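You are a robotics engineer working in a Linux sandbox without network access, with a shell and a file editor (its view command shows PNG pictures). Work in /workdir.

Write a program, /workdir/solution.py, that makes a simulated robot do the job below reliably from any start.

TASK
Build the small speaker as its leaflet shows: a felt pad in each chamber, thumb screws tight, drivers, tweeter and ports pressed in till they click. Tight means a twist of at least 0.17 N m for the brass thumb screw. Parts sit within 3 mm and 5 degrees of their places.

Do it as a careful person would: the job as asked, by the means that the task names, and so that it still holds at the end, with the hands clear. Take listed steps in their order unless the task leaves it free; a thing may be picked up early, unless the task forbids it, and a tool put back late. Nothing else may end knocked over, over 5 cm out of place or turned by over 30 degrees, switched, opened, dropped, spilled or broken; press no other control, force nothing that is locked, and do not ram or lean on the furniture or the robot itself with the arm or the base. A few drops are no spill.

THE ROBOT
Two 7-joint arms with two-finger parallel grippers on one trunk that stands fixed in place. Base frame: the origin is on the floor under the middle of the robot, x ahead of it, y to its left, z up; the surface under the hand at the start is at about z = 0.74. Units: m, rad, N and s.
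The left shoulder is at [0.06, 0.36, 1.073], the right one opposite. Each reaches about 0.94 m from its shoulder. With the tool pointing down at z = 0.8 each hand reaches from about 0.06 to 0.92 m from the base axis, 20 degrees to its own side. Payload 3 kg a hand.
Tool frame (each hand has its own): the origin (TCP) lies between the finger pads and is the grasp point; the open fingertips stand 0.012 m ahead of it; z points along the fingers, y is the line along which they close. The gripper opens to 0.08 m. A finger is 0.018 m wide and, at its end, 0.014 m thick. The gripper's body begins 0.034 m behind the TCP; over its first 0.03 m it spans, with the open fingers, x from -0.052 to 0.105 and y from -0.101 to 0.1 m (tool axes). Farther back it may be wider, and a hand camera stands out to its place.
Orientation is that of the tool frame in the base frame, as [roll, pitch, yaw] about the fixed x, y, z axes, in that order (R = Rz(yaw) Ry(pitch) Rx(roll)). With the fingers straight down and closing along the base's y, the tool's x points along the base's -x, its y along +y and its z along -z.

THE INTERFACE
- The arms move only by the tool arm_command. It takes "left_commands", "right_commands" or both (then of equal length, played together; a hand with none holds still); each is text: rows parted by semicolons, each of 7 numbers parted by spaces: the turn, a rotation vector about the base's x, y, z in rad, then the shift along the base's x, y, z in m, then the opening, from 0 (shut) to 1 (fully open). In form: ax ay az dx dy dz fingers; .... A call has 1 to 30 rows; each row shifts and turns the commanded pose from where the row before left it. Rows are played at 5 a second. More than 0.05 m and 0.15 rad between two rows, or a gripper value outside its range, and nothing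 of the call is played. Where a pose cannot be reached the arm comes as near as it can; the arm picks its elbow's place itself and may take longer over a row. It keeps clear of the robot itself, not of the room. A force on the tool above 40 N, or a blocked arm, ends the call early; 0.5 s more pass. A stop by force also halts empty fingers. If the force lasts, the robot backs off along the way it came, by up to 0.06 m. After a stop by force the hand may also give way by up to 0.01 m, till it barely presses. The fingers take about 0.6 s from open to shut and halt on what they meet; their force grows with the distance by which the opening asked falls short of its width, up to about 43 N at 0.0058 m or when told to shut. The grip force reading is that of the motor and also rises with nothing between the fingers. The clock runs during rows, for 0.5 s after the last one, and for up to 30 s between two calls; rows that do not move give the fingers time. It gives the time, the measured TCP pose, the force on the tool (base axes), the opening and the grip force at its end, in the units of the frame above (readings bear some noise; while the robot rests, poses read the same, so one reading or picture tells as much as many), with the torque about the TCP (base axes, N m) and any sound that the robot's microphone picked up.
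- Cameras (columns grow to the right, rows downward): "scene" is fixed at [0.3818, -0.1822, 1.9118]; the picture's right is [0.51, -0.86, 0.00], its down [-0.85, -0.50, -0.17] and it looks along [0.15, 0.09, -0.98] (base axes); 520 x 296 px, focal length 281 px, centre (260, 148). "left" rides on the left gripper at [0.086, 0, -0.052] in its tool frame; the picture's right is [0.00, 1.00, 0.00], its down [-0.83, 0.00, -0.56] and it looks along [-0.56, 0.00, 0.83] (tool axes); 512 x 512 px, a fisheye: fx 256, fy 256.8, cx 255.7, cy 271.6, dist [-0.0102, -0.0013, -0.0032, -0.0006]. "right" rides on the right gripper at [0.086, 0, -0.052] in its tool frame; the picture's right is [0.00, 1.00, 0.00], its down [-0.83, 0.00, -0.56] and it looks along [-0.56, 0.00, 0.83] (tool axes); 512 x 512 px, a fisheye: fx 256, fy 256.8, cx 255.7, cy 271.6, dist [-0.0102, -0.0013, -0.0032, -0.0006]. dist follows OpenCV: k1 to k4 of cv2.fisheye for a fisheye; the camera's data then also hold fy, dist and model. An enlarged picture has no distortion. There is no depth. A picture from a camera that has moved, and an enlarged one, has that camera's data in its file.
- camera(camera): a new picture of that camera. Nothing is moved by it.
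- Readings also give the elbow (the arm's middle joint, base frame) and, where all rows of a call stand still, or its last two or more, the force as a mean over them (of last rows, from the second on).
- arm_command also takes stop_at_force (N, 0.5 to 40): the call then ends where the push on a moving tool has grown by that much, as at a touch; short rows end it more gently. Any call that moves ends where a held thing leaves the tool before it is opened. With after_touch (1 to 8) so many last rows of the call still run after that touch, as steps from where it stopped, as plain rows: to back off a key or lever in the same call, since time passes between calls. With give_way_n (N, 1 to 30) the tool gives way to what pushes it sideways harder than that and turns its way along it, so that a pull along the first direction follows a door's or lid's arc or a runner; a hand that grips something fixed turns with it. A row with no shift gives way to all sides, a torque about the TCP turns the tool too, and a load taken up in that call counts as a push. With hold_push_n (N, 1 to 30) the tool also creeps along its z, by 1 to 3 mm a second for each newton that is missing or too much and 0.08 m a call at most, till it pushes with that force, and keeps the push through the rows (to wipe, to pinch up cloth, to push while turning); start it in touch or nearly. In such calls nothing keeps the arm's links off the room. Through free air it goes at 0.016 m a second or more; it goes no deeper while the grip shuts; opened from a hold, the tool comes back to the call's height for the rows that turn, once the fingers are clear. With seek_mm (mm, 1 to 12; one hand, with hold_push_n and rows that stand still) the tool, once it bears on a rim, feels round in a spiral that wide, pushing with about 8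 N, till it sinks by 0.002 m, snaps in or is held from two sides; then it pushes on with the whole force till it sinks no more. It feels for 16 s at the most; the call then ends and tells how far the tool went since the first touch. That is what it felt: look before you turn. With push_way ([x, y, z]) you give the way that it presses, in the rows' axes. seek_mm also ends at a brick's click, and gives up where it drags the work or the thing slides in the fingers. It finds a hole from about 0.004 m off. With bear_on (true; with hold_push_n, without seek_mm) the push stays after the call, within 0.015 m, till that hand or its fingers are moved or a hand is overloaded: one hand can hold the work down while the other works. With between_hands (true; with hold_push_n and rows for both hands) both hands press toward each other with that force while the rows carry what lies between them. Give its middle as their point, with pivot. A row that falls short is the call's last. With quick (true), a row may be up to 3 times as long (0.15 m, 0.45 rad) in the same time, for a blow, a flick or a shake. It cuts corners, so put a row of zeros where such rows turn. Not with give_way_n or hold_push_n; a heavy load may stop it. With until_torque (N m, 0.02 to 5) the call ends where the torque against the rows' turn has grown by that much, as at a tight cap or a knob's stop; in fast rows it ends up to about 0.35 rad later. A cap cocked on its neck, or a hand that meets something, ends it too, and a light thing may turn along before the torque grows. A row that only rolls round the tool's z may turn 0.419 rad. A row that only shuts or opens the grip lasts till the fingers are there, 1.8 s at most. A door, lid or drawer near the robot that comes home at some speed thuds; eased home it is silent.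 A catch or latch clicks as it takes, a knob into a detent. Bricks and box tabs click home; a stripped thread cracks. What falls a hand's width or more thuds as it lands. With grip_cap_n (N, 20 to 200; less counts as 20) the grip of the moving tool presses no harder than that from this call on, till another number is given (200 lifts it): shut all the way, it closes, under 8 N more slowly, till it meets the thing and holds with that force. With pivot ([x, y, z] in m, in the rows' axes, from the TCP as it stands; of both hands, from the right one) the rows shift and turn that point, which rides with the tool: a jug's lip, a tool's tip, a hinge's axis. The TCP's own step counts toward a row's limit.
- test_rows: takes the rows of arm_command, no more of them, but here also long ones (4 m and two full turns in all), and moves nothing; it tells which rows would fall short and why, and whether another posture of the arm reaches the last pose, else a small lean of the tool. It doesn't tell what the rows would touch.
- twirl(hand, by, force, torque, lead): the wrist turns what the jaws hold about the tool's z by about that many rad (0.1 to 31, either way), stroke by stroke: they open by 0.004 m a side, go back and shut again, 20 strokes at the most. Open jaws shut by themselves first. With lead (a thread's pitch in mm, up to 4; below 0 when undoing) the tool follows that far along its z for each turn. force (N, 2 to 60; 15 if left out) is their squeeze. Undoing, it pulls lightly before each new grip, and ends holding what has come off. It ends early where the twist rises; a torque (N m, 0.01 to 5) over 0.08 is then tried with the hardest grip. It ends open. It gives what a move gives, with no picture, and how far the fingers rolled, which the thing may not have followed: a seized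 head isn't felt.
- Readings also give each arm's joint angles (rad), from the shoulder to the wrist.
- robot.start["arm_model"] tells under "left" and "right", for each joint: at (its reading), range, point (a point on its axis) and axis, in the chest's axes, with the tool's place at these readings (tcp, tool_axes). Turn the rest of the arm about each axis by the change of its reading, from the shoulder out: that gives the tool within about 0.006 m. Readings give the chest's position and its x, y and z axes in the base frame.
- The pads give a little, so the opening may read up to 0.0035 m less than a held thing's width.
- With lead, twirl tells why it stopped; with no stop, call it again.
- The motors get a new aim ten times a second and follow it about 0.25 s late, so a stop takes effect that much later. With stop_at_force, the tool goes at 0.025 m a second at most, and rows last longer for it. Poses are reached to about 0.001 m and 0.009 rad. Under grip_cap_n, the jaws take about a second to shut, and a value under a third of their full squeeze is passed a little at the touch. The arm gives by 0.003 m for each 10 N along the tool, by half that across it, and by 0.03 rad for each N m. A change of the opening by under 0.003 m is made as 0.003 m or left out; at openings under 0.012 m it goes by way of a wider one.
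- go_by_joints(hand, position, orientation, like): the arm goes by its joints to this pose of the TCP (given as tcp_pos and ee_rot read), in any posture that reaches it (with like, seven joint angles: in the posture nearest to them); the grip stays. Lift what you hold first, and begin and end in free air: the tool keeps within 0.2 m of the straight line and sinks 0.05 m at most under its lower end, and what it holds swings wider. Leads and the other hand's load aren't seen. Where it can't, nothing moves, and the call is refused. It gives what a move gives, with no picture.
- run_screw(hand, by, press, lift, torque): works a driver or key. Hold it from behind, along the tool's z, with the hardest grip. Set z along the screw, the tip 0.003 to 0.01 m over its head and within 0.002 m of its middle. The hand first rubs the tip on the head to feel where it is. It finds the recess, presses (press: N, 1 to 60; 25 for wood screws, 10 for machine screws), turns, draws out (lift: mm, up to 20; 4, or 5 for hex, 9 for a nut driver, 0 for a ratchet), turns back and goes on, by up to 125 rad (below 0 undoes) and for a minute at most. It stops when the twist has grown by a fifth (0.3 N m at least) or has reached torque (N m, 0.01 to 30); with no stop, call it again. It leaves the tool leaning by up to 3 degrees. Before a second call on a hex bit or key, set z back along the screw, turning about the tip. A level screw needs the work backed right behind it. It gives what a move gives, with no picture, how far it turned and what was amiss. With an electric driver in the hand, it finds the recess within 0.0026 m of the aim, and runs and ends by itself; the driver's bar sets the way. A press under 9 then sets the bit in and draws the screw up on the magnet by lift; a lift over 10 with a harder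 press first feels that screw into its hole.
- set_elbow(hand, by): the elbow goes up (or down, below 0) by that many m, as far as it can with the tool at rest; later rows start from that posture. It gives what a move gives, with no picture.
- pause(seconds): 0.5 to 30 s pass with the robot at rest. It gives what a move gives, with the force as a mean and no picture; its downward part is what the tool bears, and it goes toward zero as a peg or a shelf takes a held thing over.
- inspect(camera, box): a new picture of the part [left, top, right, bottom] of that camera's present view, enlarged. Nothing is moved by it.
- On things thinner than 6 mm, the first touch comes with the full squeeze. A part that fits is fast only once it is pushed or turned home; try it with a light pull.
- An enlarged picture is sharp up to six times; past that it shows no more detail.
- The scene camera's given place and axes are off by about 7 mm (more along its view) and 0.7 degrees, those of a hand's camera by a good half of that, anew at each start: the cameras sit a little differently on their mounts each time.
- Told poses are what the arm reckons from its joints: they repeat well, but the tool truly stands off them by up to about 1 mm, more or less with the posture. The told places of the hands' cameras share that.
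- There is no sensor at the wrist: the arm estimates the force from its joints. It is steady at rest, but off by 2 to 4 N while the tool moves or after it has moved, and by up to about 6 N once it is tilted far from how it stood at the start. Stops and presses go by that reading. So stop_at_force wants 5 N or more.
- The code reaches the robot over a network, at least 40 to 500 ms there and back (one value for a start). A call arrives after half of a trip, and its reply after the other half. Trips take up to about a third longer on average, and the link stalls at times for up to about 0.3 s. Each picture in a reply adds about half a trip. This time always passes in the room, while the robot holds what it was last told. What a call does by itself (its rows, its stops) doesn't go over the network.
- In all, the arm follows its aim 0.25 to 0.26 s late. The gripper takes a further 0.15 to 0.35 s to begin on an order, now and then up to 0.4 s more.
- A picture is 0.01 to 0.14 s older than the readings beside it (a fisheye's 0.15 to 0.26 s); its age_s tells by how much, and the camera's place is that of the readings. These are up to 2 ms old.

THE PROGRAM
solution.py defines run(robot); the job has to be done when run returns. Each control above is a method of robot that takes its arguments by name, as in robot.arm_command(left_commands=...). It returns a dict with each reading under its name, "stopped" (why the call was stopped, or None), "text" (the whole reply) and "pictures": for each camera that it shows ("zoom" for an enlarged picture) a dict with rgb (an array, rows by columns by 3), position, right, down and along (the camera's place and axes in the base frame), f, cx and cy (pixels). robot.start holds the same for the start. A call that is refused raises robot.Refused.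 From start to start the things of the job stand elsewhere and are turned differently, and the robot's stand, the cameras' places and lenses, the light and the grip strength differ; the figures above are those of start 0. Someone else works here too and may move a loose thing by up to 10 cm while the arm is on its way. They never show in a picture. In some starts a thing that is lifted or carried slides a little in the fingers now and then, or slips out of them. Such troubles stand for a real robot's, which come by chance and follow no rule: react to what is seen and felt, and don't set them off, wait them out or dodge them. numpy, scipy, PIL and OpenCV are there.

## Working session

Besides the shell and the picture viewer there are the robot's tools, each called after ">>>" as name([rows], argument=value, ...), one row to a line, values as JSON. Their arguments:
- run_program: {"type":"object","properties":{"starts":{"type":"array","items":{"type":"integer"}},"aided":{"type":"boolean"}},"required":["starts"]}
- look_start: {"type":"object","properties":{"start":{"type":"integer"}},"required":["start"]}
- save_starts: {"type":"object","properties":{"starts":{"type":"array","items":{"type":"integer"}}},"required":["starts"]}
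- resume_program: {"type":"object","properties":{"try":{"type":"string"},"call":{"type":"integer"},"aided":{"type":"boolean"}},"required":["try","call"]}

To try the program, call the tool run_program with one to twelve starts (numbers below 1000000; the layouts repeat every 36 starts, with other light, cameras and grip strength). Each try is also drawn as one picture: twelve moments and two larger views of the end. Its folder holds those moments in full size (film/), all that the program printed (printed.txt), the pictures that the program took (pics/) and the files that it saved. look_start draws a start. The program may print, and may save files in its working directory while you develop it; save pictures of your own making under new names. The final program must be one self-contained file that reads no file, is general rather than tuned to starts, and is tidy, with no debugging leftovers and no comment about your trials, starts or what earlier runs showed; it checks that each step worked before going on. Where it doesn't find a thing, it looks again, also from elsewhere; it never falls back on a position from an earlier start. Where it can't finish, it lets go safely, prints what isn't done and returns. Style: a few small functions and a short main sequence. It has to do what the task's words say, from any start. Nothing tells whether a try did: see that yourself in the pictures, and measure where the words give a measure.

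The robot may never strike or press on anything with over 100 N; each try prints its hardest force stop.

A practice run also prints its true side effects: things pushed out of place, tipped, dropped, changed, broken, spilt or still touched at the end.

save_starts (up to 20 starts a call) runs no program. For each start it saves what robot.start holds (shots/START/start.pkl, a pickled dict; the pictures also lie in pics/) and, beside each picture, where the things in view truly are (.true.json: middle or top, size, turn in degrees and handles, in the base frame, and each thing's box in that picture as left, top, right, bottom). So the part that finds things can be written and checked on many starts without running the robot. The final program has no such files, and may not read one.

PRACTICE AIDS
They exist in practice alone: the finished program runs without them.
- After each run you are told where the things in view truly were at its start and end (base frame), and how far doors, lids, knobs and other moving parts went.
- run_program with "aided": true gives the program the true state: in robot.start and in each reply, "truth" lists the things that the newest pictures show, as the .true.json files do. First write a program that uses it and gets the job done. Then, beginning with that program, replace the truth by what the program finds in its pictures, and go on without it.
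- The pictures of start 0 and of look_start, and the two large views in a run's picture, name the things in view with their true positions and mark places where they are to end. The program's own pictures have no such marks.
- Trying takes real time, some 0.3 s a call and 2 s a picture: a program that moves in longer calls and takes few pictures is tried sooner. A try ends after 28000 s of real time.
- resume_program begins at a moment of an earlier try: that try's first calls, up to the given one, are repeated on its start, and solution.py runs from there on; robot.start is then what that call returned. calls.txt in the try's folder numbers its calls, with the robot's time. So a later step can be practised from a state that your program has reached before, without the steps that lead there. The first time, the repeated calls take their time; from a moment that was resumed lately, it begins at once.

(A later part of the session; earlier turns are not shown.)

```bash
cd /workdir && ls -la . src old old/src1 runs && wc -l src/* old/*.py && cat src/a_geom.py src/b_view.py
```

```text
.:
total 5204
drwxr-xr-x  8 agent agent    4096 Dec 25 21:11 .
drwxr-xr-x 22 root  root     4096 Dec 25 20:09 ..
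-rw-r--r--  1 agent agent    1213 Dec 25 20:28 M.pkl
-rw-r--r--  1 agent agent     404 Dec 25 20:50 dm.py
-rw-r--r--  1 agent agent    1194 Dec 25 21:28 lib.py
-rw-r--r--  1 agent agent 1815102 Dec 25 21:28 m.png
-rw-r--r--  1 agent agent 1632507 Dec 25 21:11 m1.png
-rw-r--r--  1 agent agent 1765034 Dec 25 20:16 m2.png
-rw-r--r--  1 agent agent     587 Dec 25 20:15 mont.py
drwxr-xr-x  3 agent agent    4096 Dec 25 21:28 old
drwxr-xr-x  2 agent agent    4096 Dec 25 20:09 pics
drwxr-xr-x 18 agent agent    4096 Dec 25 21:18 runs
drwxr-xr-x 20 agent agent    4096 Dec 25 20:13 shots
-rw-r--r--  1 agent agent   16958 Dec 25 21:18 solution.py
drwxr-xr-x  2 agent agent    4096 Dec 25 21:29 src
drwxr-xr-x  3 agent agent    4096 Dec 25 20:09 start0
-rw-r--r--  1 agent agent     514 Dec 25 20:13 summ.py
-rw-r--r--  1 agent agent     659 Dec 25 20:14 summ2.py
-rw-r--r--  1 agent agent    1649 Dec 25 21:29 t1.py
-rw-r--r--  1 agent agent    1832 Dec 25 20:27 t2.py
-rw-r--r--  1 agent agent    1603 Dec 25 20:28 t3.py
-rw-r--r--  1 agent agent    1114 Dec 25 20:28 t4.py
-rw-r--r--  1 agent agent     748 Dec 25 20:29 t5.py
-rw-r--r--  1 agent agent    1248 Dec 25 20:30 t6.py
-rw-r--r--  1 agent agent     679 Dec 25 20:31 t7.py
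-rw-r--r--  1 agent agent     337 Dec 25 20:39 t8.py

old:
total 44
drwxr-xr-x 3 agent agent 4096 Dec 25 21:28 .
drwxr-xr-x 8 agent agent 4096 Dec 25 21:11 ..
-rw-r--r-- 1 agent agent 4197 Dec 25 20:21 base.py
-rw-r--r-- 1 agent agent 5400 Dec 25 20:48 c_arm.py
-rw-r--r-- 1 agent agent 1021 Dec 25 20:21 e1.py
-rw-r--r-- 1 agent agent 1531 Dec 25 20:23 e2.py
-rw-r--r-- 1 agent agent 2775 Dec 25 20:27 fit.py
drwxr-xr-x 2 agent agent 4096 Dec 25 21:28 src1
-rw-r--r-- 1 agent agent 1078 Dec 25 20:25 view.py

old/src1:
total 68
drwxr-xr-x 2 agent agent 4096 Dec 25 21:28 .
drwxr-xr-x 3 agent agent 4096 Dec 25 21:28 ..
-rw-r--r-- 1 agent agent 1588 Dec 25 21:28 a_geom.py
-rw-r--r-- 1 agent agent 5172 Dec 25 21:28 b_view.py
-rw-r--r-- 1 agent agent 5400 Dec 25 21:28 c_arm.py
-rw-r--r-- 1 agent agent 1229 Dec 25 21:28 x0.py
-rw-r--r-- 1 agent agent 4710 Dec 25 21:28 x1.py
-rw-r--r-- 1 agent agent 3260 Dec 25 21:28 x2.py
-rw-r--r-- 1 agent agent 1670 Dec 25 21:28 x3.py
-rw-r--r-- 1 agent agent 1774 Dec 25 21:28 x4.py
-rw-r--r-- 1 agent agent 4384 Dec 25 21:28 x5.py
-rw-r--r-- 1 agent agent 1649 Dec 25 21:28 x6.py
-rw-r--r-- 1 agent agent 1920 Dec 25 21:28 z_dev.py

runs:
total 72
drwxr-xr-x 18 agent agent 4096 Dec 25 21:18 .
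drwxr-xr-x  8 agent agent 4096 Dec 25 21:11 ..
drwxr-xr-x  4 agent agent 4096 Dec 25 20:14 002_start0
drwxr-xr-x  4 agent agent 4096 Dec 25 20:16 003_start0
drwxr-xr-x  4 agent agent 4096 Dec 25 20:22 004_start0
drwxr-xr-x  4 agent agent 4096 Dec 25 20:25 005_start0
drwxr-xr-x  4 agent agent 4096 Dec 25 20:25 005_start1
drwxr-xr-x  4 agent agent 4096 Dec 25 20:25 005_start2
drwxr-xr-x  4 agent agent 4096 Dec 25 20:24 005_start3
drwxr-xr-x  4 agent agent 4096 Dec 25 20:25 005_start7
drwxr-xr-x  4 agent agent 4096 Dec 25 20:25 005_start9
drwxr-xr-x  4 agent agent 4096 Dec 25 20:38 006_start2
drwxr-xr-x  4 agent agent 4096 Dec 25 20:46 007_start2
drwxr-xr-x  4 agent agent 4096 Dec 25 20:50 008_start2
drwxr-xr-x  4 agent agent 4096 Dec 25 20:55 009_start2
drwxr-xr-x  4 agent agent 4096 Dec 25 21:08 010_start2
drwxr-xr-x  4 agent agent 4096 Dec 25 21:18 011_start2
drwxr-xr-x  4 agent agent 4096 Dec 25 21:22 012_start2

src:
total 48
drwxr-xr-x 2 agent agent 4096 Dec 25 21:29 .
drwxr-xr-x 8 agent agent 4096 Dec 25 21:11 ..
-rw-r--r-- 1 agent agent 3171 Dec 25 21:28 a_geom.py
-rw-r--r-- 1 agent agent 4413 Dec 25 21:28 b_view.py
-rw-r--r-- 1 agent agent 7304 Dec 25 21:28 c_fit.py
-rw-r--r-- 1 agent agent 8314 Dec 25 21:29 d_kinds.py
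-rw-r--r-- 1 agent agent 1229 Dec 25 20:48 x0.py
-rw-r--r-- 1 agent agent 1920 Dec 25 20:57 z_dev.py
  120 src/a_geom.py
   95 src/b_view.py
  141 src/c_fit.py
  145 src/d_kinds.py
   21 src/x0.py
   33 src/z_dev.py
   77 old/base.py
  111 old/c_arm.py
   25 old/e1.py
   26 old/e2.py
   50 old/fit.py
   20 old/view.py
  864 total
"""Builds the small speaker: braces, felt pads, baffle, thumb screws, drivers, tweeter and ports.

The hand cameras find everything. A part that lies the wrong way up is passed from hand to hand.
A part that slips or does not seat is looked for and fetched again.
Units are m, rad and N; a pose is a 4 x 4 matrix in the base frame.
"""
import time
from collections import namedtuple
from copy import copy
from itertools import product

import cv2
import numpy as np
from scipy.optimize import least_squares
from scipy.spatial.transform import Rotation

PI = np.pi
X, Y, UP = np.eye(3)
TABLE, FLOOR, RIM = 0.74, 0.749, 0.84  # heights of the table and of the cabinet's floor and rim


class Mishap(Exception):
    """A step went wrong in a way that another attempt may mend."""


# ---------------------------------------------------------------- frames

def rot(v):
    return cv2.Rodrigues(np.asarray(v, float))[0]


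def rotvec(R):
    return Rotation.from_matrix(R).as_rotvec()


def unit(v):
    return v / np.maximum(np.linalg.norm(v, axis=-1, keepdims=True), 1e-12)


def dist(a, b):
    return float(np.linalg.norm(np.asarray(a) - b))


def angle(a, b):
    return float(np.arccos(np.clip(np.dot(a, b), -1, 1)))


def wrap(a, period=2 * PI):
    return (a + period / 2) % period - period / 2


def heading(v):
    return np.arctan2(v[1], v[0])


def compass(n):
    return np.arange(n) * 2 * PI / n


def frame(p=(0, 0, 0), turn=(0, 0, 0)):
    """turn is a rotation vector or a matrix."""
    T = np.eye(4)
    T[:3, :3], T[:3, 3] = turn if np.ndim(turn) == 2 else rot(turn), p
    return T


def level(x, y, z, yaw=0.0):
    return frame((x, y, z), UP * yaw)


def tool(p, yaw, lean=0.0):
    """Fingers down, hand camera towards yaw; a lean above 0 lifts the camera's side."""
    return frame(p, rot(UP * yaw) @ np.diag([1.0, -1.0, -1.0]) @ rot(Y * lean))


def along(p, axis):
    """A frame at p whose z is the given axis."""
    z = unit(np.asarray(axis, float))
    y = unit(np.cross(z, UP if abs(z[2]) < 0.9 else X))
    return frame(p, np.c_[np.cross(y, z), y, z])


def at(T, points):
    return np.asarray(points) @ T[:3, :3].T + T[:3, 3]


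def inv(T):
    return frame(-T[:3, 3] @ T[:3, :3], T[:3, :3].T)


def shifted(T, d):
    return frame(T[:3, 3] + d, T[:3, :3])


def backed(T, d):
    return shifted(T, -d * T[:3, 2])


def nudged(T, x, about):
    """T shifted by x[:3] and turned by x[3:], both in the frame about."""
    return about @ frame(x[:3], x[3:6]) @ inv(about) @ T


def grid(T, half, step):
    """Points of the xy plane of T; columns follow x and rows follow y."""
    x, y = np.meshgrid(*(np.arange(-round(h / step), round(h / step) + 1) * step for h in np.broadcast_to(half, 2)))
    return at(T, np.dstack([x, y, 0 * x]))


def block(low, high, step=0.008):
    """Points on the faces of a box."""
    axes = [np.linspace(a, b, int((b - a) / step) + 2) for a, b in zip(low, high)]
    points = np.stack(np.meshgrid(*axes), -1).reshape(-1, 3)
    return points[((points == low) | (points == high)).any(1)]


def circle(z, radius, n=24):
    return np.c_[radius * np.cos(compass(n)), radius * np.sin(compass(n)), np.full(n, z)]


# ---------------------------------------------------------------- pictures

def lookup(image, uv):
    uv = uv.astype(np.float32)
    return cv2.remap(image, uv[..., 0].copy(), uv[..., 1].copy(), cv2.INTER_LINEAR)


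class Camera:
    """What is learnt about one hand camera: how it sits on its mount, and the table's tint in it."""

    def __init__(self):
        self.mount, self.wood = np.zeros(6), np.zeros(3, np.float32)


class View:
    """One picture. clear is 1 where nothing is known to be in the way."""

    def __init__(self, picture, camera):
        u, _, vt = np.linalg.svd(np.c_[picture['right'], picture['down'], picture['along']])
        self.camera, self.told = camera, frame(picture['position'], u @ vt)
        self.focal = np.array([picture['f'], picture.get('fy', picture['f'])])
        self.centre, self.lens = np.array([picture['cx'], picture['cy']]), picture.get('dist')
        rgb = cv2.GaussianBlur(picture['rgb'].astype(np.float32), (0, 0), 0.7)
        r, g, b = np.log(cv2.split(rgb + 6))
        self.tint = np.dstack([r - b, g - (r + b) / 2, (r + g + b) / 3])  # warmth, green, light
        self.glare = (rgb[..., :2].min(2) > 246).astype(np.float32)
        self.shade = {'light': rgb.mean(2), 'warmth': 100 * (r - b)}
        self.clear = np.zeros(r.shape, np.float32)
        self.clear[3:-3, 3:-3] = 1
        if self.lens is not None:
            self.clear *= cv2.circle(0 * self.clear, tuple(self.centre.astype(int).tolist()), 266, 1, -1)
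        self.settle()

    def settle(self):
        self.T = self.told @ frame(self.camera.mount[:3], self.camera.mount[3:])
        self.eye = self.T[:3, 3]

    def project(self, points):
        c = (np.asarray(points) - self.eye) @ self.T[:3, :3]
        if self.lens is None:
            return c[..., :2] / np.maximum(c[..., 2:], 1e-3) * self.focal + self.centre
        r = np.maximum(np.hypot(c[..., 0], c[..., 1]), 1e-9)
        off = np.arctan2(r, c[..., 2])
        bent = off * np.polyval([*self.lens[::-1], 1], np.minimum(off, 1.5) ** 2)
        return c[..., :2] * (bent / r)[..., None] * self.focal + self.centre

    def sample(self, image, points):
        return lookup(image, self.project(points))

    def without(self, *bodies):
        """This view with the given convex bodies (clouds of points) blotted out."""
        other = copy(self)
        other.clear = self.clear.copy()
        for points in bodies:
            points = points[unit(points - self.eye) @ self.T[:3, 2] > 0.05]
            if len(points):
                hull = cv2.convexHull(self.project(points).round().astype(np.int32))
                cv2.drawContours(cv2.fillConvexPoly(other.clear, hull, 0), [hull], 0, 0, 3)
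        return other

    def signs(self, points, blur=0):
        """How much the points look like each stuff, from -1 to 1, and whether they are in sight."""
        uv = self.project(points)
        warmth, green, light = cv2.split(lookup(self.tint, uv) - self.camera.wood)
        clear = (lookup(self.clear, uv) > 0.99).astype(np.float32)
        if blur:
            light -= cv2.GaussianBlur(light * clear, (0, 0), blur) / (cv2.GaussianBlur(clear, (0, 0), blur) + 1e-6)
        elif clear.any():
            light -= np.percentile(light[clear > 0], 70)
        signs = {'brass': np.minimum(green / 0.03 - 2, warmth / 0.05 + 6),
                 'grey': np.minimum(-warmth / 0.08 - 2.5, light / 0.2 + 5),
                 'black': (-light - 2 * warmth - 0.85) / 0.3}
        sure = clear * (1 - lookup(self.glare, uv))
        return {stuff: np.clip(sign, -1, 1) * sure for stuff, sign in signs.items()}, clear

    def worth(self, points):
        """Near, steep views are worth most."""
        ray = self.eye - points
        return (np.maximum(unit(ray)[..., 2], 0) / np.linalg.norm(ray, axis=-1)) ** 2


def best_views(views, point, n=3):
    """The n views that show the surroundings of the point best."""
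    patch = grid(frame(point), 0.02, 0.01)
    sight = [v.sample(v.clear, patch).mean() for v in views]
    ranked = sorted((-v.worth(point) * s, i) for i, (v, s) in enumerate(zip(views, sight)) if s > 0.5)
    return [views[i] for _, i in ranked[:n]]


def peaks(score, n, apart):
    """Row and column of the n highest peaks."""
    tops = np.argwhere((score >= cv2.dilate(score, np.ones((2 * apart + 1,) * 2))) & (score > 0))
    return sorted(map(tuple, tops), key=lambda i: -score[i])[:n]
```

```bash
cd /workdir && cat src/c_fit.py src/d_kinds.py
```

```text
# ---------------------------------------------------------------- flat things, by their edges
# An edge model has one row for each point: its place, the way the edge runs, the way to its bright
# side (zero if either side may be), and the normal of a face that must be in sight for it to show.

def line(a, b, bright=(0, 0, 0), face=UP):
    run = np.subtract(b, a)
    n = max(2, int(np.linalg.norm(run) / 0.004))
    return np.c_[a + np.outer((np.arange(n) + 0.5) / n, run), np.tile(np.r_[unit(run), bright, face], (n, 1))]


def ring(x, y, z, radius, bright=1):
    """bright is 1 for a bright outside and -1 for a bright inside."""
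    out = circle(0, 1, 12 + 4 * int(radius / 0.004))
    return np.c_[out * radius + [x, y, z], np.cross(UP, out), bright * out, np.tile(UP, (len(out), 1))]


def oblong(hx, hy, z, bright, cut=0.003, wall=0):
    """wall is -1 for the edge of a wall that faces inward."""
    sides = []
    for out, h, half in ((X, hx, Y * (hy - cut)), (Y, hy, X * (hx - cut))):
        for way in (out, -out):
            middle = way * h + UP * z
            sides.append(line(middle - half, middle + half, way * bright, way * wall if wall else UP))
    return np.vstack(sides)


def turned(edges, T):
    return np.c_[at(T, edges[:, :3]), (edges[:, 3:].reshape(-1, 3) @ T[:3, :3].T).reshape(-1, 9)]


def edge_hits(view, edges, reach, shade):
    """Looks for each edge within reach: which are in sight, which are found, where, and their normals."""
    points, run, bright, face = np.split(edges, 4, axis=1)
    uv = view.project(points)
    normal = unit(view.project(points + 1e-3 * run) - uv)[:, ::-1] * [-1, 1]
    across = np.cross(run, unit(view.eye - points))
    across = np.where(bright.any(1)[:, None], bright, unit(across))
    scale = (normal * (view.project(points + 1e-3 * across) - uv)).sum(1) * 1e3
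    normal *= np.sign(scale)[:, None]
    steps = np.linspace(-1, 1, 25)
    s = steps * np.maximum(reach * np.abs(scale), 1.5)[:, None]
    P, d = uv[:, None] + s[..., None] * normal[:, None], 0.7 * normal[:, None]
    rise = lookup(view.shade[shade], P + d) - lookup(view.shade[shade], P - d)
    rise = np.where(bright.any(1)[:, None], rise, np.abs(rise))
    i, k = np.arange(len(uv)), np.argmax(rise * (1 - 0.3 * steps ** 2), 1)
    weight = np.clip(rise - 0.7 * rise[i, k, None], 0, None) * (np.abs(s - s[i, k, None]) < 2)
    offset = (weight * s).sum(1) / np.maximum(weight.sum(1), 1e-9)
    seen = ((face * unit(view.eye - points)).sum(1) > 0.12) & (lookup(view.clear, uv[None])[0] > 0.99)
    return seen, seen & (rise[i, k] > 5) & (k > 0) & (k < 24), uv + offset[:, None] * normal, normal


def fit_edges(views, edges, place, spread, reach, shade='light'):
    """Fits the numbers x of the pose place(x), each likely within its spread of 0.

    Returns x and the share of the edges in sight that were found where the fit puts them."""
    x, spread = np.zeros(len(spread)), np.array(spread)
    for reach in np.geomspace(reach, 0.0015, 4):
        placed = turned(edges, place(x))
        hits = [edge_hits(v, placed, reach, shade) for v in views]

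        def misses(x):
            points = at(place(x), edges[:, :3])
            off = [((v.project(points[ok]) - uv[ok]) * n[ok]).sum(1) for v, (_, ok, uv, n) in zip(views, hits)]
            return np.concatenate(off + [0.3 * x / spread])

        fit = least_squares(misses, x, loss='cauchy', f_scale=max(0.4, reach * 300), x_scale=spread, max_nfev=12)
        x = fit.x
    return x, (np.abs(fit.fun[:-len(x)]) < 1).sum() / max(sum(h[0].sum() for h in hits), 40)


def sweep(views, edges, plane, half, yaws, n, shade='light', step=0.002):
    """The n poses on a level plane where the edges match the views best."""
    points = grid(plane, half, step)
    slopes, total = 0, 1e-6
    for view in views:
        image = view.sample(view.shade[shade], points)
        slope = np.dstack([cv2.Sobel(image, -1, 1, 0), cv2.Sobel(image, -1, 0, 1)])
        weight = cv2.erode(view.sample(view.clear, points), np.ones((3, 3))) * view.worth(points)
        slopes = slopes + slope * (weight / (np.linalg.norm(slope, axis=2) + 60))[..., None]
        total = total + weight
    slopes = cv2.GaussianBlur((slopes / total[..., None]).astype(np.float32), (0, 0), 1.0)
    r = int(np.hypot(*edges[:, :2].T).max() / step) + 1
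    slopes, best, best_yaw = np.pad(slopes, ((r, r), (r, r), (0, 0))), np.zeros(total.shape, np.float32), 0
    for yaw in yaws:
        placed, stencil = turned(edges, level(0, 0, 0, yaw)), np.zeros((2 * r + 1, 2 * r + 1, 2), np.float32)
        np.add.at(stencil, tuple((placed[:, 1::-1] / step + r).round().astype(int).T), placed[:, 6:8])
        score = cv2.matchTemplate(slopes, stencil, cv2.TM_CCORR)
        best, best_yaw = np.maximum(score, best), np.where(score > best, yaw, best_yaw)
    return [level(*points[i], best_yaw[i]) for i in peaks(best, n, 5)]


# ---------------------------------------------------------------- round things, by their outlines

class Patch:
    """What one view shows round a point, as a small upright picture without distortion."""
    HALF = 80

    def __init__(self, view, point, half):
        T = along(point, point - view.eye)
        self.signs, _ = view.signs(grid(T, half, half / self.HALF))
        self.eye, self.axes, self.focal = view.eye, T[:3, :3], dist(point, view.eye) * self.HALF / half

    def paint(self, pieces, T):
        """A mask for each stuff of the pieces, which are listed from tail to head."""
        eye = at(inv(T), self.eye)
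        labels, stuffs = np.zeros((2 * self.HALF + 1,) * 2, np.uint8), [None]
        for stuff, points in sorted(pieces, key=lambda piece: -abs(piece[1][:, 2].mean() - eye[2])):
            c = (at(T, points) - self.eye) @ self.axes
            hull = cv2.convexHull((16 * (c[:, :2] / c[:, 2:] * self.focal + self.HALF)).astype(np.int32))
            stuffs += [stuff] * (stuff not in stuffs)
            cv2.fillConvexPoly(labels, hull, stuffs.index(stuff), shift=4)
        return {stuff: labels == k for k, stuff in enumerate(stuffs) if stuff in self.signs}, labels

    def score(self, pieces, T):
        return sum(self.signs[stuff][mask].sum() for stuff, mask in self.paint(pieces, T)[0].items())

    def tally(self, pieces, T):
        """Pixels that agree with the pose less those that do not, and all that count; a band round it counts too."""
        masks, labels = self.paint(pieces, T)
        band = (cv2.dilate(labels, np.ones((15, 15))) > 0) & (labels == 0)
        signs = np.concatenate([self.signs[stuff][mask] for stuff, mask in masks.items()])
        spill = np.max([self.signs[stuff][band] for stuff in masks], 0).clip(0)
        return signs.sum() - spill.sum(), np.count_nonzero(signs)


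def climb(score, steps, rounds):
    """Pattern search for the numbers with the best score; the steps are halved after each round."""
    x = np.zeros(len(steps))
    best = score(x)
    for size in 0.5 ** np.arange(rounds):
        moves = [sign * size * step for step in np.diag(steps) if step.any() for sign in (1, -1)]
        for _ in range(12):
            start = x
            for move in moves:
                if (tried := score(x + move)) > best:
                    x, best = x + move, tried
            if x is start:
                break
    return x


# ---------------------------------------------------------------- kinds of things
# A thing's frame has z up as it sits in the speaker; a fit is free along the axes that are set here.

FLAT, FREE, HELD = np.array([[1, 1, 0, 0, 0, 1], [1, 1, 1, 1, 1, 1], [1, 0.3, 1, 0, 1, 0]])

# G is the tool's pose in the part's frame; with a final grip the part can be put in its seat.
Grip = namedtuple('Grip', 'G width final cost')


def pinch(point, yaw, lean, depth):
    """The tool's pose that has the point this far ahead of the TCP."""
    return backed(tool(point, yaw, lean), depth)


class Round:
    """A turned part. Its profile lists (stuff, z, radius, z, radius) for each piece."""

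    def __init__(self, name, profile, tilts, head, stem=None):
        self.name, self.tilts, self.good = name, np.radians(tilts), 0.5
        self.pieces = [(stuff, np.r_[circle(a, ra), circle(b, rb)]) for stuff, a, ra, b, rb in profile]
        self.points = np.vstack([points for _, points in self.pieces])
        self.length = -self.points[:, 2].min()
        self.middle = -UP * self.length / 2
        self.size = np.linalg.norm(self.points - self.middle, axis=1).max()
        self.turns = compass(24)
        self.grips = self.gripped(*head, 0.006, range(-45, 46, 15), True)
        if stem:
            self.grips += self.gripped(*stem, 0.004, range(75, 286, 15), False)

    def gripped(self, z, width, depth, leans, final):
        return [Grip(pinch(UP * z, yaw, np.radians(lean), depth), width, final, abs(lean) / 40 if final else 0)
                for lean in leans for yaw in self.turns]

    def resting(self, point, tilt, yaw):
        """Its pose when it lies over the point, on a surface of the point's height."""
        T = level(0, 0, 0, yaw) @ frame(turn=Y * tilt) @ frame(-self.middle)
        return shifted(T, point - UP * at(T, self.points)[:, 2].min())

    def fit(self, views, T, free, about=None, rounds=4):
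        """The best pose near T, and how well it agrees with the views."""
        middle = at(T, self.middle)
        about = frame(middle) if about is None else about
        patches = [Patch(v, middle, self.size * 1.2 + 0.008) for v in views]
        steps = free * np.repeat([0.003, 0.003 / self.size], 3)
        T = nudged(T, climb(lambda x: sum(p.score(self.pieces, nudged(T, x, about)) for p in patches),
                            steps, rounds), about)
        agree, count = np.sum([(0, 0)] + [p.tally(self.pieces, T) for p in patches], 0)
        return T, agree / max(count, 1500)

    def guesses(self, views, plane, half, tilts=None):
        """Likely poses on a level plane."""
        points = grid(shifted(plane, UP * self.length * 0.4), half, 0.003)
        likeness, total = 0, 1e-6
        for view in views:
            signs, clear = view.signs(points, blur=15)
            likeness = likeness + np.max([signs.get(stuff, -clear) for stuff, _ in self.pieces], 0).clip(0) * view.worth(points)
            total = total + clear * view.worth(points)
        near, far = (cv2.GaussianBlur(likeness / total, (0, 0), k * self.size / 0.003) for k in (0.4, 1.2))
        for i in peaks(near - far - 0.04, 14, 5):
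            patches = [Patch(v, points[i], self.size * 1.2 + 0.008) for v in best_views(views, points[i])]
            for tilt in self.tilts[:tilts]:
                spot = np.r_[points[i][:2], plane[2, 3]]
                poses = [self.resting(spot, tilt, yaw) for yaw in compass(12 if np.sin(tilt) > 0.05 else 1)]
                yield from sorted(poses, key=lambda T: -sum(p.score(self.pieces, T) for p in patches))[:2]


class Plate:
    """A thing with straight edges, in a box from low to high. Its faces list the ways that it may lie:
    the turn from upright, the height of its top face over the ground, and that face's edges."""

    def __init__(self, name, low, high, edges, faces=None, grips=(), good=0.55, shade='light'):
        self.name, self.edges, self.grips, self.good, self.shade = name, edges, list(grips), good, shade
        self.points, self.middle = block(low, high), np.add(low, high) / 2
        self.size, self.length = dist(low, high) / 2, -low[2]
        self.faces = faces or [(frame(), self.length, edges)]
        self.turns = compass(2)

    def fit(self, views, T, free, about=None, reach=0.005):
        about = frame(at(T, self.middle)) if about is None else about
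        spread = (free + 0.02) * np.repeat([0.008, 0.008 / self.size], 3)
        x, share = fit_edges(views, self.edges, lambda x: nudged(T, x, about), spread, reach, self.shade)
        return nudged(T, x, about), share

    def guesses(self, views, plane, half, tilts=None):
        for lying, height, edges in self.faces[:tilts]:
            yaws = np.arange(0, PI, 0.003 / self.size)
            for T in sweep(views, edges, shifted(plane, UP * height), half, yaws, 6, self.shade):
                yield T @ lying


def brace_edges():
    corners = np.array([[0.0465, 0.038], [0.0515, 0.033]])
    half = np.r_[corners, corners[::-1] * [1, -1]]
    outline = np.insert(np.r_[half, -half], 1, 0, axis=1) - UP * 0.038
    edges = []
    for a, b in zip(outline, np.roll(outline, -1, 0)):
        out = unit(np.cross(b - a, Y))
        edges += [line(a + side * 0.0045, b + side * 0.0045, face=unit(side + out)) for side in (Y, -Y)]
    return np.vstack(edges + [turned(ring(0, 0, 0.0045, 0.02, 0), frame(-UP * 0.038, X * s * PI / 2)) for s in (1, -1)])


SCREW_SEATS = [(x * 0.131, y * 0.041) for x, y in ((1, 1), (1, -1), (-1, -1), (-1, 1))]
HOLES = [(0, 0.0215), (0.074, 0.029), (-0.074, 0.029), (0.1275, 0.016), (-0.1275, 0.016)]  # place, gasket radius

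CABINET = Plate('cabinet', (-0.16, -0.07, -0.1), (0.16, 0.07, 0), np.vstack(
    [ring(x, y, -0.012, 0.0028) for x, y in SCREW_SEATS]
    + [oblong(0.1426, 0.0527, -0.012, 1, cut=0.026), oblong(0.1531, 0.0632, 0, 1, wall=-1),
       oblong(0.1531, 0.0632, -0.012, -1, wall=-1)]))
BAFFLE = Plate('baffle', (-0.152, -0.062, -0.012), (0.152, 0.062, 0), np.vstack(
    [ring(x, y, 0, 0.003) for x, y in SCREW_SEATS] + [ring(x, 0, 0, r) for x, r in HOLES]
    + [oblong(0.152, 0.062, 0, -1)]))
BRACE = Plate('brace', (-0.0515, -0.0045, -0.076), (0.0515, 0.0045, 0), brace_edges(), faces=[
    (frame(), 0.085, oblong(0.0465, 0.0045, 0, -1, cut=0)),
    (frame((0, -0.038, -0.0045), X * PI / 2), 0.009, np.r_[oblong(0.0515, 0.038, 0, -1), ring(0, 0, 0, 0.02)])])
HOLDER = Plate('holder', (-0.085, -0.0425, -0.025), (0.085, 0.0425, 0), oblong(0.085, 0.0425, 0, -1))
LEAFLET = Plate('leaflet', (0, -0.21, 0), (0.002, 0.21, 0.002), np.vstack(
    [line(-Y * 0.21, Y * 0.21, -X)] + [line(s * 0.21, s * 0.21 + [0.02, 0, 0.03], s) for s in (Y, -Y)]), shade='warmth')

FELT = Round('felt pad', [('grey', 0, 0.027, -0.02, 0.027)], (0, 90), head=(-0.012, 0.054))
SCREW = Round('thumb screw', [('brass', 0, 0.011, -0.01, 0.011), ('brass', -0.01, 0.006, -0.014, 0.006),
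                              ('brass', -0.014, 0.0025, -0.032, 0.0025)],
              (90, 0, 180), head=(-0.005, 0.022), stem=(-0.025, 0.005))
DRIVER = Round('driver', [('brass', 0.001, 0.019, 0.001, 0.019), ('black', 0, 0.03, -0.01, 0.03),
                          ('black', -0.01, 0.025, -0.029, 0.02), ('black', -0.029, 0.022, -0.043, 0.022)],
               (0, 76, 180), head=(-0.005, 0.06), stem=(-0.036, 0.044))
TWEETER = Round('tweeter', [('black', 0.002, 0.009, 0.001, 0.011), ('grey', 0, 0.023, 0, 0.023),
                            ('mirror', 0, 0.023, -0.01, 0.023), ('mirror', -0.01, 0.0175, -0.024, 0.014)],
                (0, 66, 173), head=(-0.005, 0.046), stem=(-0.024, 0.033))
PORT = Round('port', [('black', 0, 0.017, -0.008, 0.017), ('black', -0.008, 0.0125, -0.051, 0.0115)],
             (83, 0, 180), head=(-0.004, 0.034), stem=(-0.033, 0.024))


def find(kind, views, plane, half, tilts=None):
    """The poses of all that looks like this kind on a level plane, with their merits, best first."""
    found = []
    for guess in kind.guesses(views, plane, half, tilts):
        T, merit = kind.fit(best_views(views, at(guess, kind.middle)), guess, FLAT)
        found.append((merit, T))
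    kept = []
    for merit, T in sorted(found, key=lambda pair: -pair[0]):
        if all(dist(at(T, kind.middle), at(other, kind.middle)) > 0.02 for _, other in kept):
            kept.append((merit, T))
    return kept
```

```bash
cd /workdir && cat old/c_arm.py src/z_dev.py t1.py lib.py summ.py; nproc; free -g
```

```text
# ---------------------------------------------------------------- the arms

class Chain:
    """The joints of one arm."""
    REST = np.array([0, 0.2, 0, 1.9, 0, 1.0, -0.8])
    PULL = np.array([0.05, 0.05, 0.5, 0.05, 0.25, 0.05, 0.01])

    def __init__(self, start, side):
        model = start['arm_model'][side]
        chest = frame(start['chest position'], np.array(start['chest axes']).T)
        self.zero = np.array(model['at'])
        self.points, self.axes = at(chest, model['point']), unit(np.array(model['axis']) @ chest[:3, :3].T)
        self.tcp = chest @ frame(model['tcp'], np.array(model['tool_axes']).T)
        self.low, self.high = (np.array(model['range']) + [0.12, -0.12]).T
        self.low[3] = 0.6

    def forward(self, q):
        T, points, axes = np.eye(4), [], []
        for point, axis, turn in zip(self.points, self.axes, q - self.zero):
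            points.append(at(T, point))
            axes.append(T[:3, :3] @ axis)
            R = rot(axis * turn)
            T = T @ frame(point - R @ point, R)
        return T @ self.tcp, np.array(points), np.array(axes)

    def joints(self, goal):
        """An elbow-up posture for the tool pose, or None if it is out of easy reach."""
        q = self.REST.copy()
        q[0] = heading(goal[:3, 3] - self.points[0]) * self.axes[0, 2]
        T, _, axes = self.forward(q)
        q[6] += wrap(rotvec(goal[:3, :3] @ rot(np.cross(T[:3, 2], goal[:3, 2])).T @ T[:3, :3].T) @ axes[6])
        for step in range(40):
            T, points, axes = self.forward(q)
            miss = np.r_[goal[:3, 3] - T[:3, 3], 0.3 * rotvec(goal[:3, :3] @ T[:3, :3].T)]
            J = np.r_[np.cross(axes, T[:3, 3] - points).T, 0.3 * axes.T]
            back = J.T @ np.linalg.inv(J @ J.T + 1e-4 * np.eye(6))
            dq = back @ miss + (step < 30) * (np.eye(7) - back @ J) @ (self.PULL * (self.REST - q))
            q += dq / max(1, np.abs(dq).max() / 0.4)
            q[6] = self.REST[6] + wrap(q[6] - self.REST[6])
            q[:6] = np.clip(q, self.low, self.high)[:6]
        return q if np.linalg.norm(miss) < 5e-4 and self.low[6] < q[6] < self.high[6] else None


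class Arm:
    def __init__(self, robot, side):
        self.robot, self.side = robot, side
        self.sign = 1 if side == 'left' else -1
        self.chain = Chain(robot.start, side)
        self.mount = np.zeros(6)
        self.jaws = 0.08
        self.note(robot.start)
        self.camera = View(robot.start['pictures'][side], self.mount)
        self.perch = inv(self.T) @ self.camera.told

    def note(self, reply, aim=None):
        """Takes in a reply. aim is the pose that was asked for; it counts if the tool got there."""
        read = lambda name: np.array(reply[f'{self.side}_{name}'])
        self.T = frame(read('tcp_pos'), Rotation.from_euler('xyz', read('ee_rot')).as_matrix())
        self.q, self.force, self.torque = read('joint angles'), read('ft_force'), read('wrist_torque')
        self.opening, self.squeeze = float(read('opening')), float(read('gripper_force'))
        self.stopped, self.text = reply['stopped'], reply['text']
        there = aim is not None and not self.stopped and dist(aim[:3, 3], self.p) < 0.0015
        self.aim = aim if there else self.T
        return reply

    @property
    def p(self):
        return self.T[:3, 3]

    def play(self, steps, aim=None, **options):
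        rows = ';'.join(' '.join(f'{v:.6f}' for v in (*step, self.jaws / 0.08)) for step in steps)
        return self.note(self.robot.arm_command(**{self.side + '_commands': rows}, **options), aim)

    def move(self, goal, step=0.025, **options):
        """A straight move of the tool."""
        turn, shift = rotvec(goal[:3, :3] @ self.aim[:3, :3].T), goal[:3, 3] - self.aim[:3, 3]
        n = int(np.clip(np.ceil(max(np.linalg.norm(shift) / step, np.linalg.norm(turn) / 0.12)), 1, 29))
        self.play([np.r_[turn, shift] / n] * n + [np.zeros(6)], goal, **options)

    def shift(self, d, **options):
        self.move(shifted(self.aim, d), **options)

    def set_jaws(self, width, **options):
        self.jaws = width
        self.play([np.zeros(6)] * 2, self.aim, **options)

    def swing(self, goal, q=None):
        q = self.chain.joints(goal) if q is None else q
        euler = Rotation.from_matrix(goal[:3, :3]).as_euler('xyz')
        self.note(self.robot.go_by_joints(hand=self.side, position=goal[:3, 3].tolist(),
                                          orientation=euler.tolist(), like=q.tolist()), goal)

    def look(self):
        time.sleep(0.3)
        view = View(self.robot.camera(camera=self.side)['pictures'][self.side], self.mount)
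        view.clear = np.zeros((512, 512), np.float32)
        cv2.circle(view.clear, (256, 271), 268, 1, -1)
        view.clear[:3] = view.clear[:, :3] = view.clear[:, -3:] = view.clear[420:] = 0
        return view

    def zoom(self, point, radius):
        """An enlarged picture of the ball of this radius round the point."""
        self.camera.T = nudged(self.T @ self.perch, self.mount)
        uv = self.camera.project(point + radius * np.r_[np.eye(3), -np.eye(3)] @ self.camera.T[:3, :3].T)
        middle, half = uv.mean(0), max(np.ptp(uv, axis=0).max() / 2, 42)
        box = np.clip(np.r_[middle - half, middle + half], 0, 512).round().astype(int).tolist()
        return View(self.robot.inspect(camera=self.side, box=box)['pictures']['zoom'], self.mount)




# ======== dev only
import pickle
np.set_printoptions(precision=4, suppress=True, linewidth=220)
LOG = open('log.txt', 'w')
def log(*a):
    print(*a, file=LOG, flush=True)
class Spy:
    def __init__(s, robot):
        s._r = robot; s.start = robot.start; s.Refused = robot.Refused; s.n = 0; s.truth = robot.start.get('truth', [])
    def __getattr__(s, name):
        if name.startswith('_'): raise AttributeError(name)
        def f(**kw):
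            s.n += 1
            opts = {k: v for k, v in kw.items() if not k.endswith('_commands') and k not in ('like', 'orientation', 'position')}
            try: r = getattr(s._r, name)(**kw)
            except s.Refused as e:
                log(f'  #{s.n} {name} {opts} REFUSED {e}'); raise
            if r.get('truth'): s.truth = r['truth']
            if name in ('camera', 'inspect'):
                s.last=list(r['pictures'].values())[0]; log(f'  #{s.n} {name} {kw["camera"]}'); return r
            extra = [l for l in r['text'].split('\n') if not l.startswith(('left_', 'right_', 'chest', 'time_s', 'left joints', 'right joints', 'stops so far'))]
            hs = [h for h in ('left', 'right') if kw.get('hand') == h or h + '_commands' in kw]
            opts.pop('hand', None); extra = [l.split('; the commanded')[0].replace('the force on the tool changed by as much as was asked','TOUCH') for l in extra]
            st = ' '.join(f"{h[0].upper()} p{r[h+'_tcp_pos']} F{r[h+'_ft_force']} T{r[h+'_wrist_torque']} w{r[h+'_opening']} g{r[h+'_gripper_force']}" for h in hs if h + '_tcp_pos' in r)
            log(f"  #{s.n} {name[:5]} t{r.get('time_s')} {st} {opts or ''} {extra or ''}".replace(', ', ','))
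            return r
        return f
def tr(robot, name):
    return [(t['centre'], t['yaw'], t['tilt']) for t in robot.truth if name in t['name']]
def show(T):
    return f"{T[:3,3].round(4)} yaw {np.degrees(heading(T[:3,0])):.2f} z {T[:3,2].round(3)}"
from lib import *
M=pickle.load(open('M.pkl','rb'))
NAMES={FELT:'felt',SCREW:'screw',DRIVER:'driver',TWEETER:'tweeter',PORT:'port',BRACE:'brace',BAFFLE:'small baffle',CABINET:'cabinet',HOLDER:'block',LEAFLET:'speaker leaflet'}
def views(s,cal=True,tags=('survey',)):
    D,truth=pickle.load(open(f'runs/005_start{s}/data.pkl','rb'))
    C={h:Camera() for h in('left','right')}
    for h in C:
        if cal: C[h].mount=M[(s,h)][3:9]
    V=[]
    for tag,h,p,P,R in D:
        v=View(p,C[h]); v.clear[345:]=0; v.tag=tag; v.h=h; v.rgb=p['rgb']; V.append(v)
    G=grid(level(0.55,0,TABLE),[0.2,0.42],0.01)
    for h in C: C[h].wood=np.median(np.vstack([v.sample(v.tint,G)[v.sample(v.clear,G)>0.99] for v in V if v.h==h and v.tag=='survey']),0)
    from summ import things
    T=things(s)+[t for t in truth if any(k in t['name'] for k in('block','leaflet'))]
    return [v for v in V if v.tag in tags],T
if __name__=='__main__':
  for s in (0,1,2,7,9):
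    for cal in (False,True):
      V,truth=views(s,cal)
      for kind,z,n in ((CABINET,TABLE,1),(BAFFLE,TABLE+0.022,1),(BRACE,TABLE,2),(HOLDER,TABLE,1))[:4 if cal else 1]:
        t0=time.time(); F=find(kind,V,level(0.62,0,z),[0.38,0.5],1)
        tt=[t for t in truth if NAMES[kind] in t['name'] and 'rack' not in t['name']]
        out=[]
        for m,T in F[:n+1]:
            c=at(T,kind.middle); t=min(tt,key=lambda t:dist(t['centre'],c),default=dict(centre=[0,0,0],yaw=0))
            out.append(f"{m:.2f} d{np.round((c-t['centre'])*1000).astype(int)} {np.degrees(wrap(heading(T[:3,0])-np.radians(t['yaw']),PI)):.1f}")
        print(s,cal,kind.name,f'{time.time()-t0:.1f}s',' | '.join(out))
import glob,json,pickle,sys,os,warnings
from PIL import Image
for f in sorted(glob.glob('/workdir/src/[a-w]_*.py')): exec(compile(open(f).read(),f,'exec'))
np.set_printoptions(precision=4, suppress=True, linewidth=220)
def load(f):
    f=f.replace('.png','')
    p=json.load(open(f+'.json')); p['rgb']=np.array(Image.open(f+'.png').convert('RGB')); return p
def show(T):
    return f"{T[:3,3].round(4)} yaw {np.degrees(heading(T[:3,0])):.2f} z {T[:3,2].round(3)}"
def tile(ims,cols,out='m.png'):
    w=max(i.shape[1] for i in ims);h=max(i.shape[0] for i in ims)
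    W=np.zeros((h*((len(ims)+cols-1)//cols),w*cols,3),np.uint8)
    for k,i in enumerate(ims):
        if i.ndim==2: i=np.dstack([i]*3)
        W[h*(k//cols):h*(k//cols)+i.shape[0],w*(k%cols):w*(k%cols)+i.shape[1]]=np.clip(i,0,255)
    Image.fromarray(W).save(out)
def crop(v,rgb,point,half,n=100):
    "upright crop + function that maps 3d points into it"
    T=along(point,point-v.eye); im=cv2.remap(rgb,*[a.astype(np.float32).copy() for a in np.moveaxis(v.project(grid(T,half,half/n)),-1,0)],cv2.INTER_CUBIC)
    f=dist(point,v.eye)*n/half
    def to(P):
        c=(P-v.eye)@T[:3,:3]; return c[:,:2]/c[:,2:]*f+n
    return im,to
import json,glob,sys
def things(s):
    out={}
    for f in glob.glob(f'shots/{s}/pics/*.true.json'):
        for t in json.load(open(f))['things']:
            out[(t['name'],tuple(t['centre']))]=t
    return sorted(out.values(),key=lambda t:t['name'])
if __name__=='__main__':
  for s in sys.argv[1:]:
    print('start',s)
    for t in things(s): print('  ',t['name'],t['centre'],t['size'],t['yaw'],t['tilt'], {k:v for k,v in t.items() if k not in('name','centre','size','yaw','tilt','box','foot_top_z')} or '')
2
               total        used        free      shared  buff/cache   available
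Mem:               3           0           3           0           0           3
Swap:              0           0           0
```

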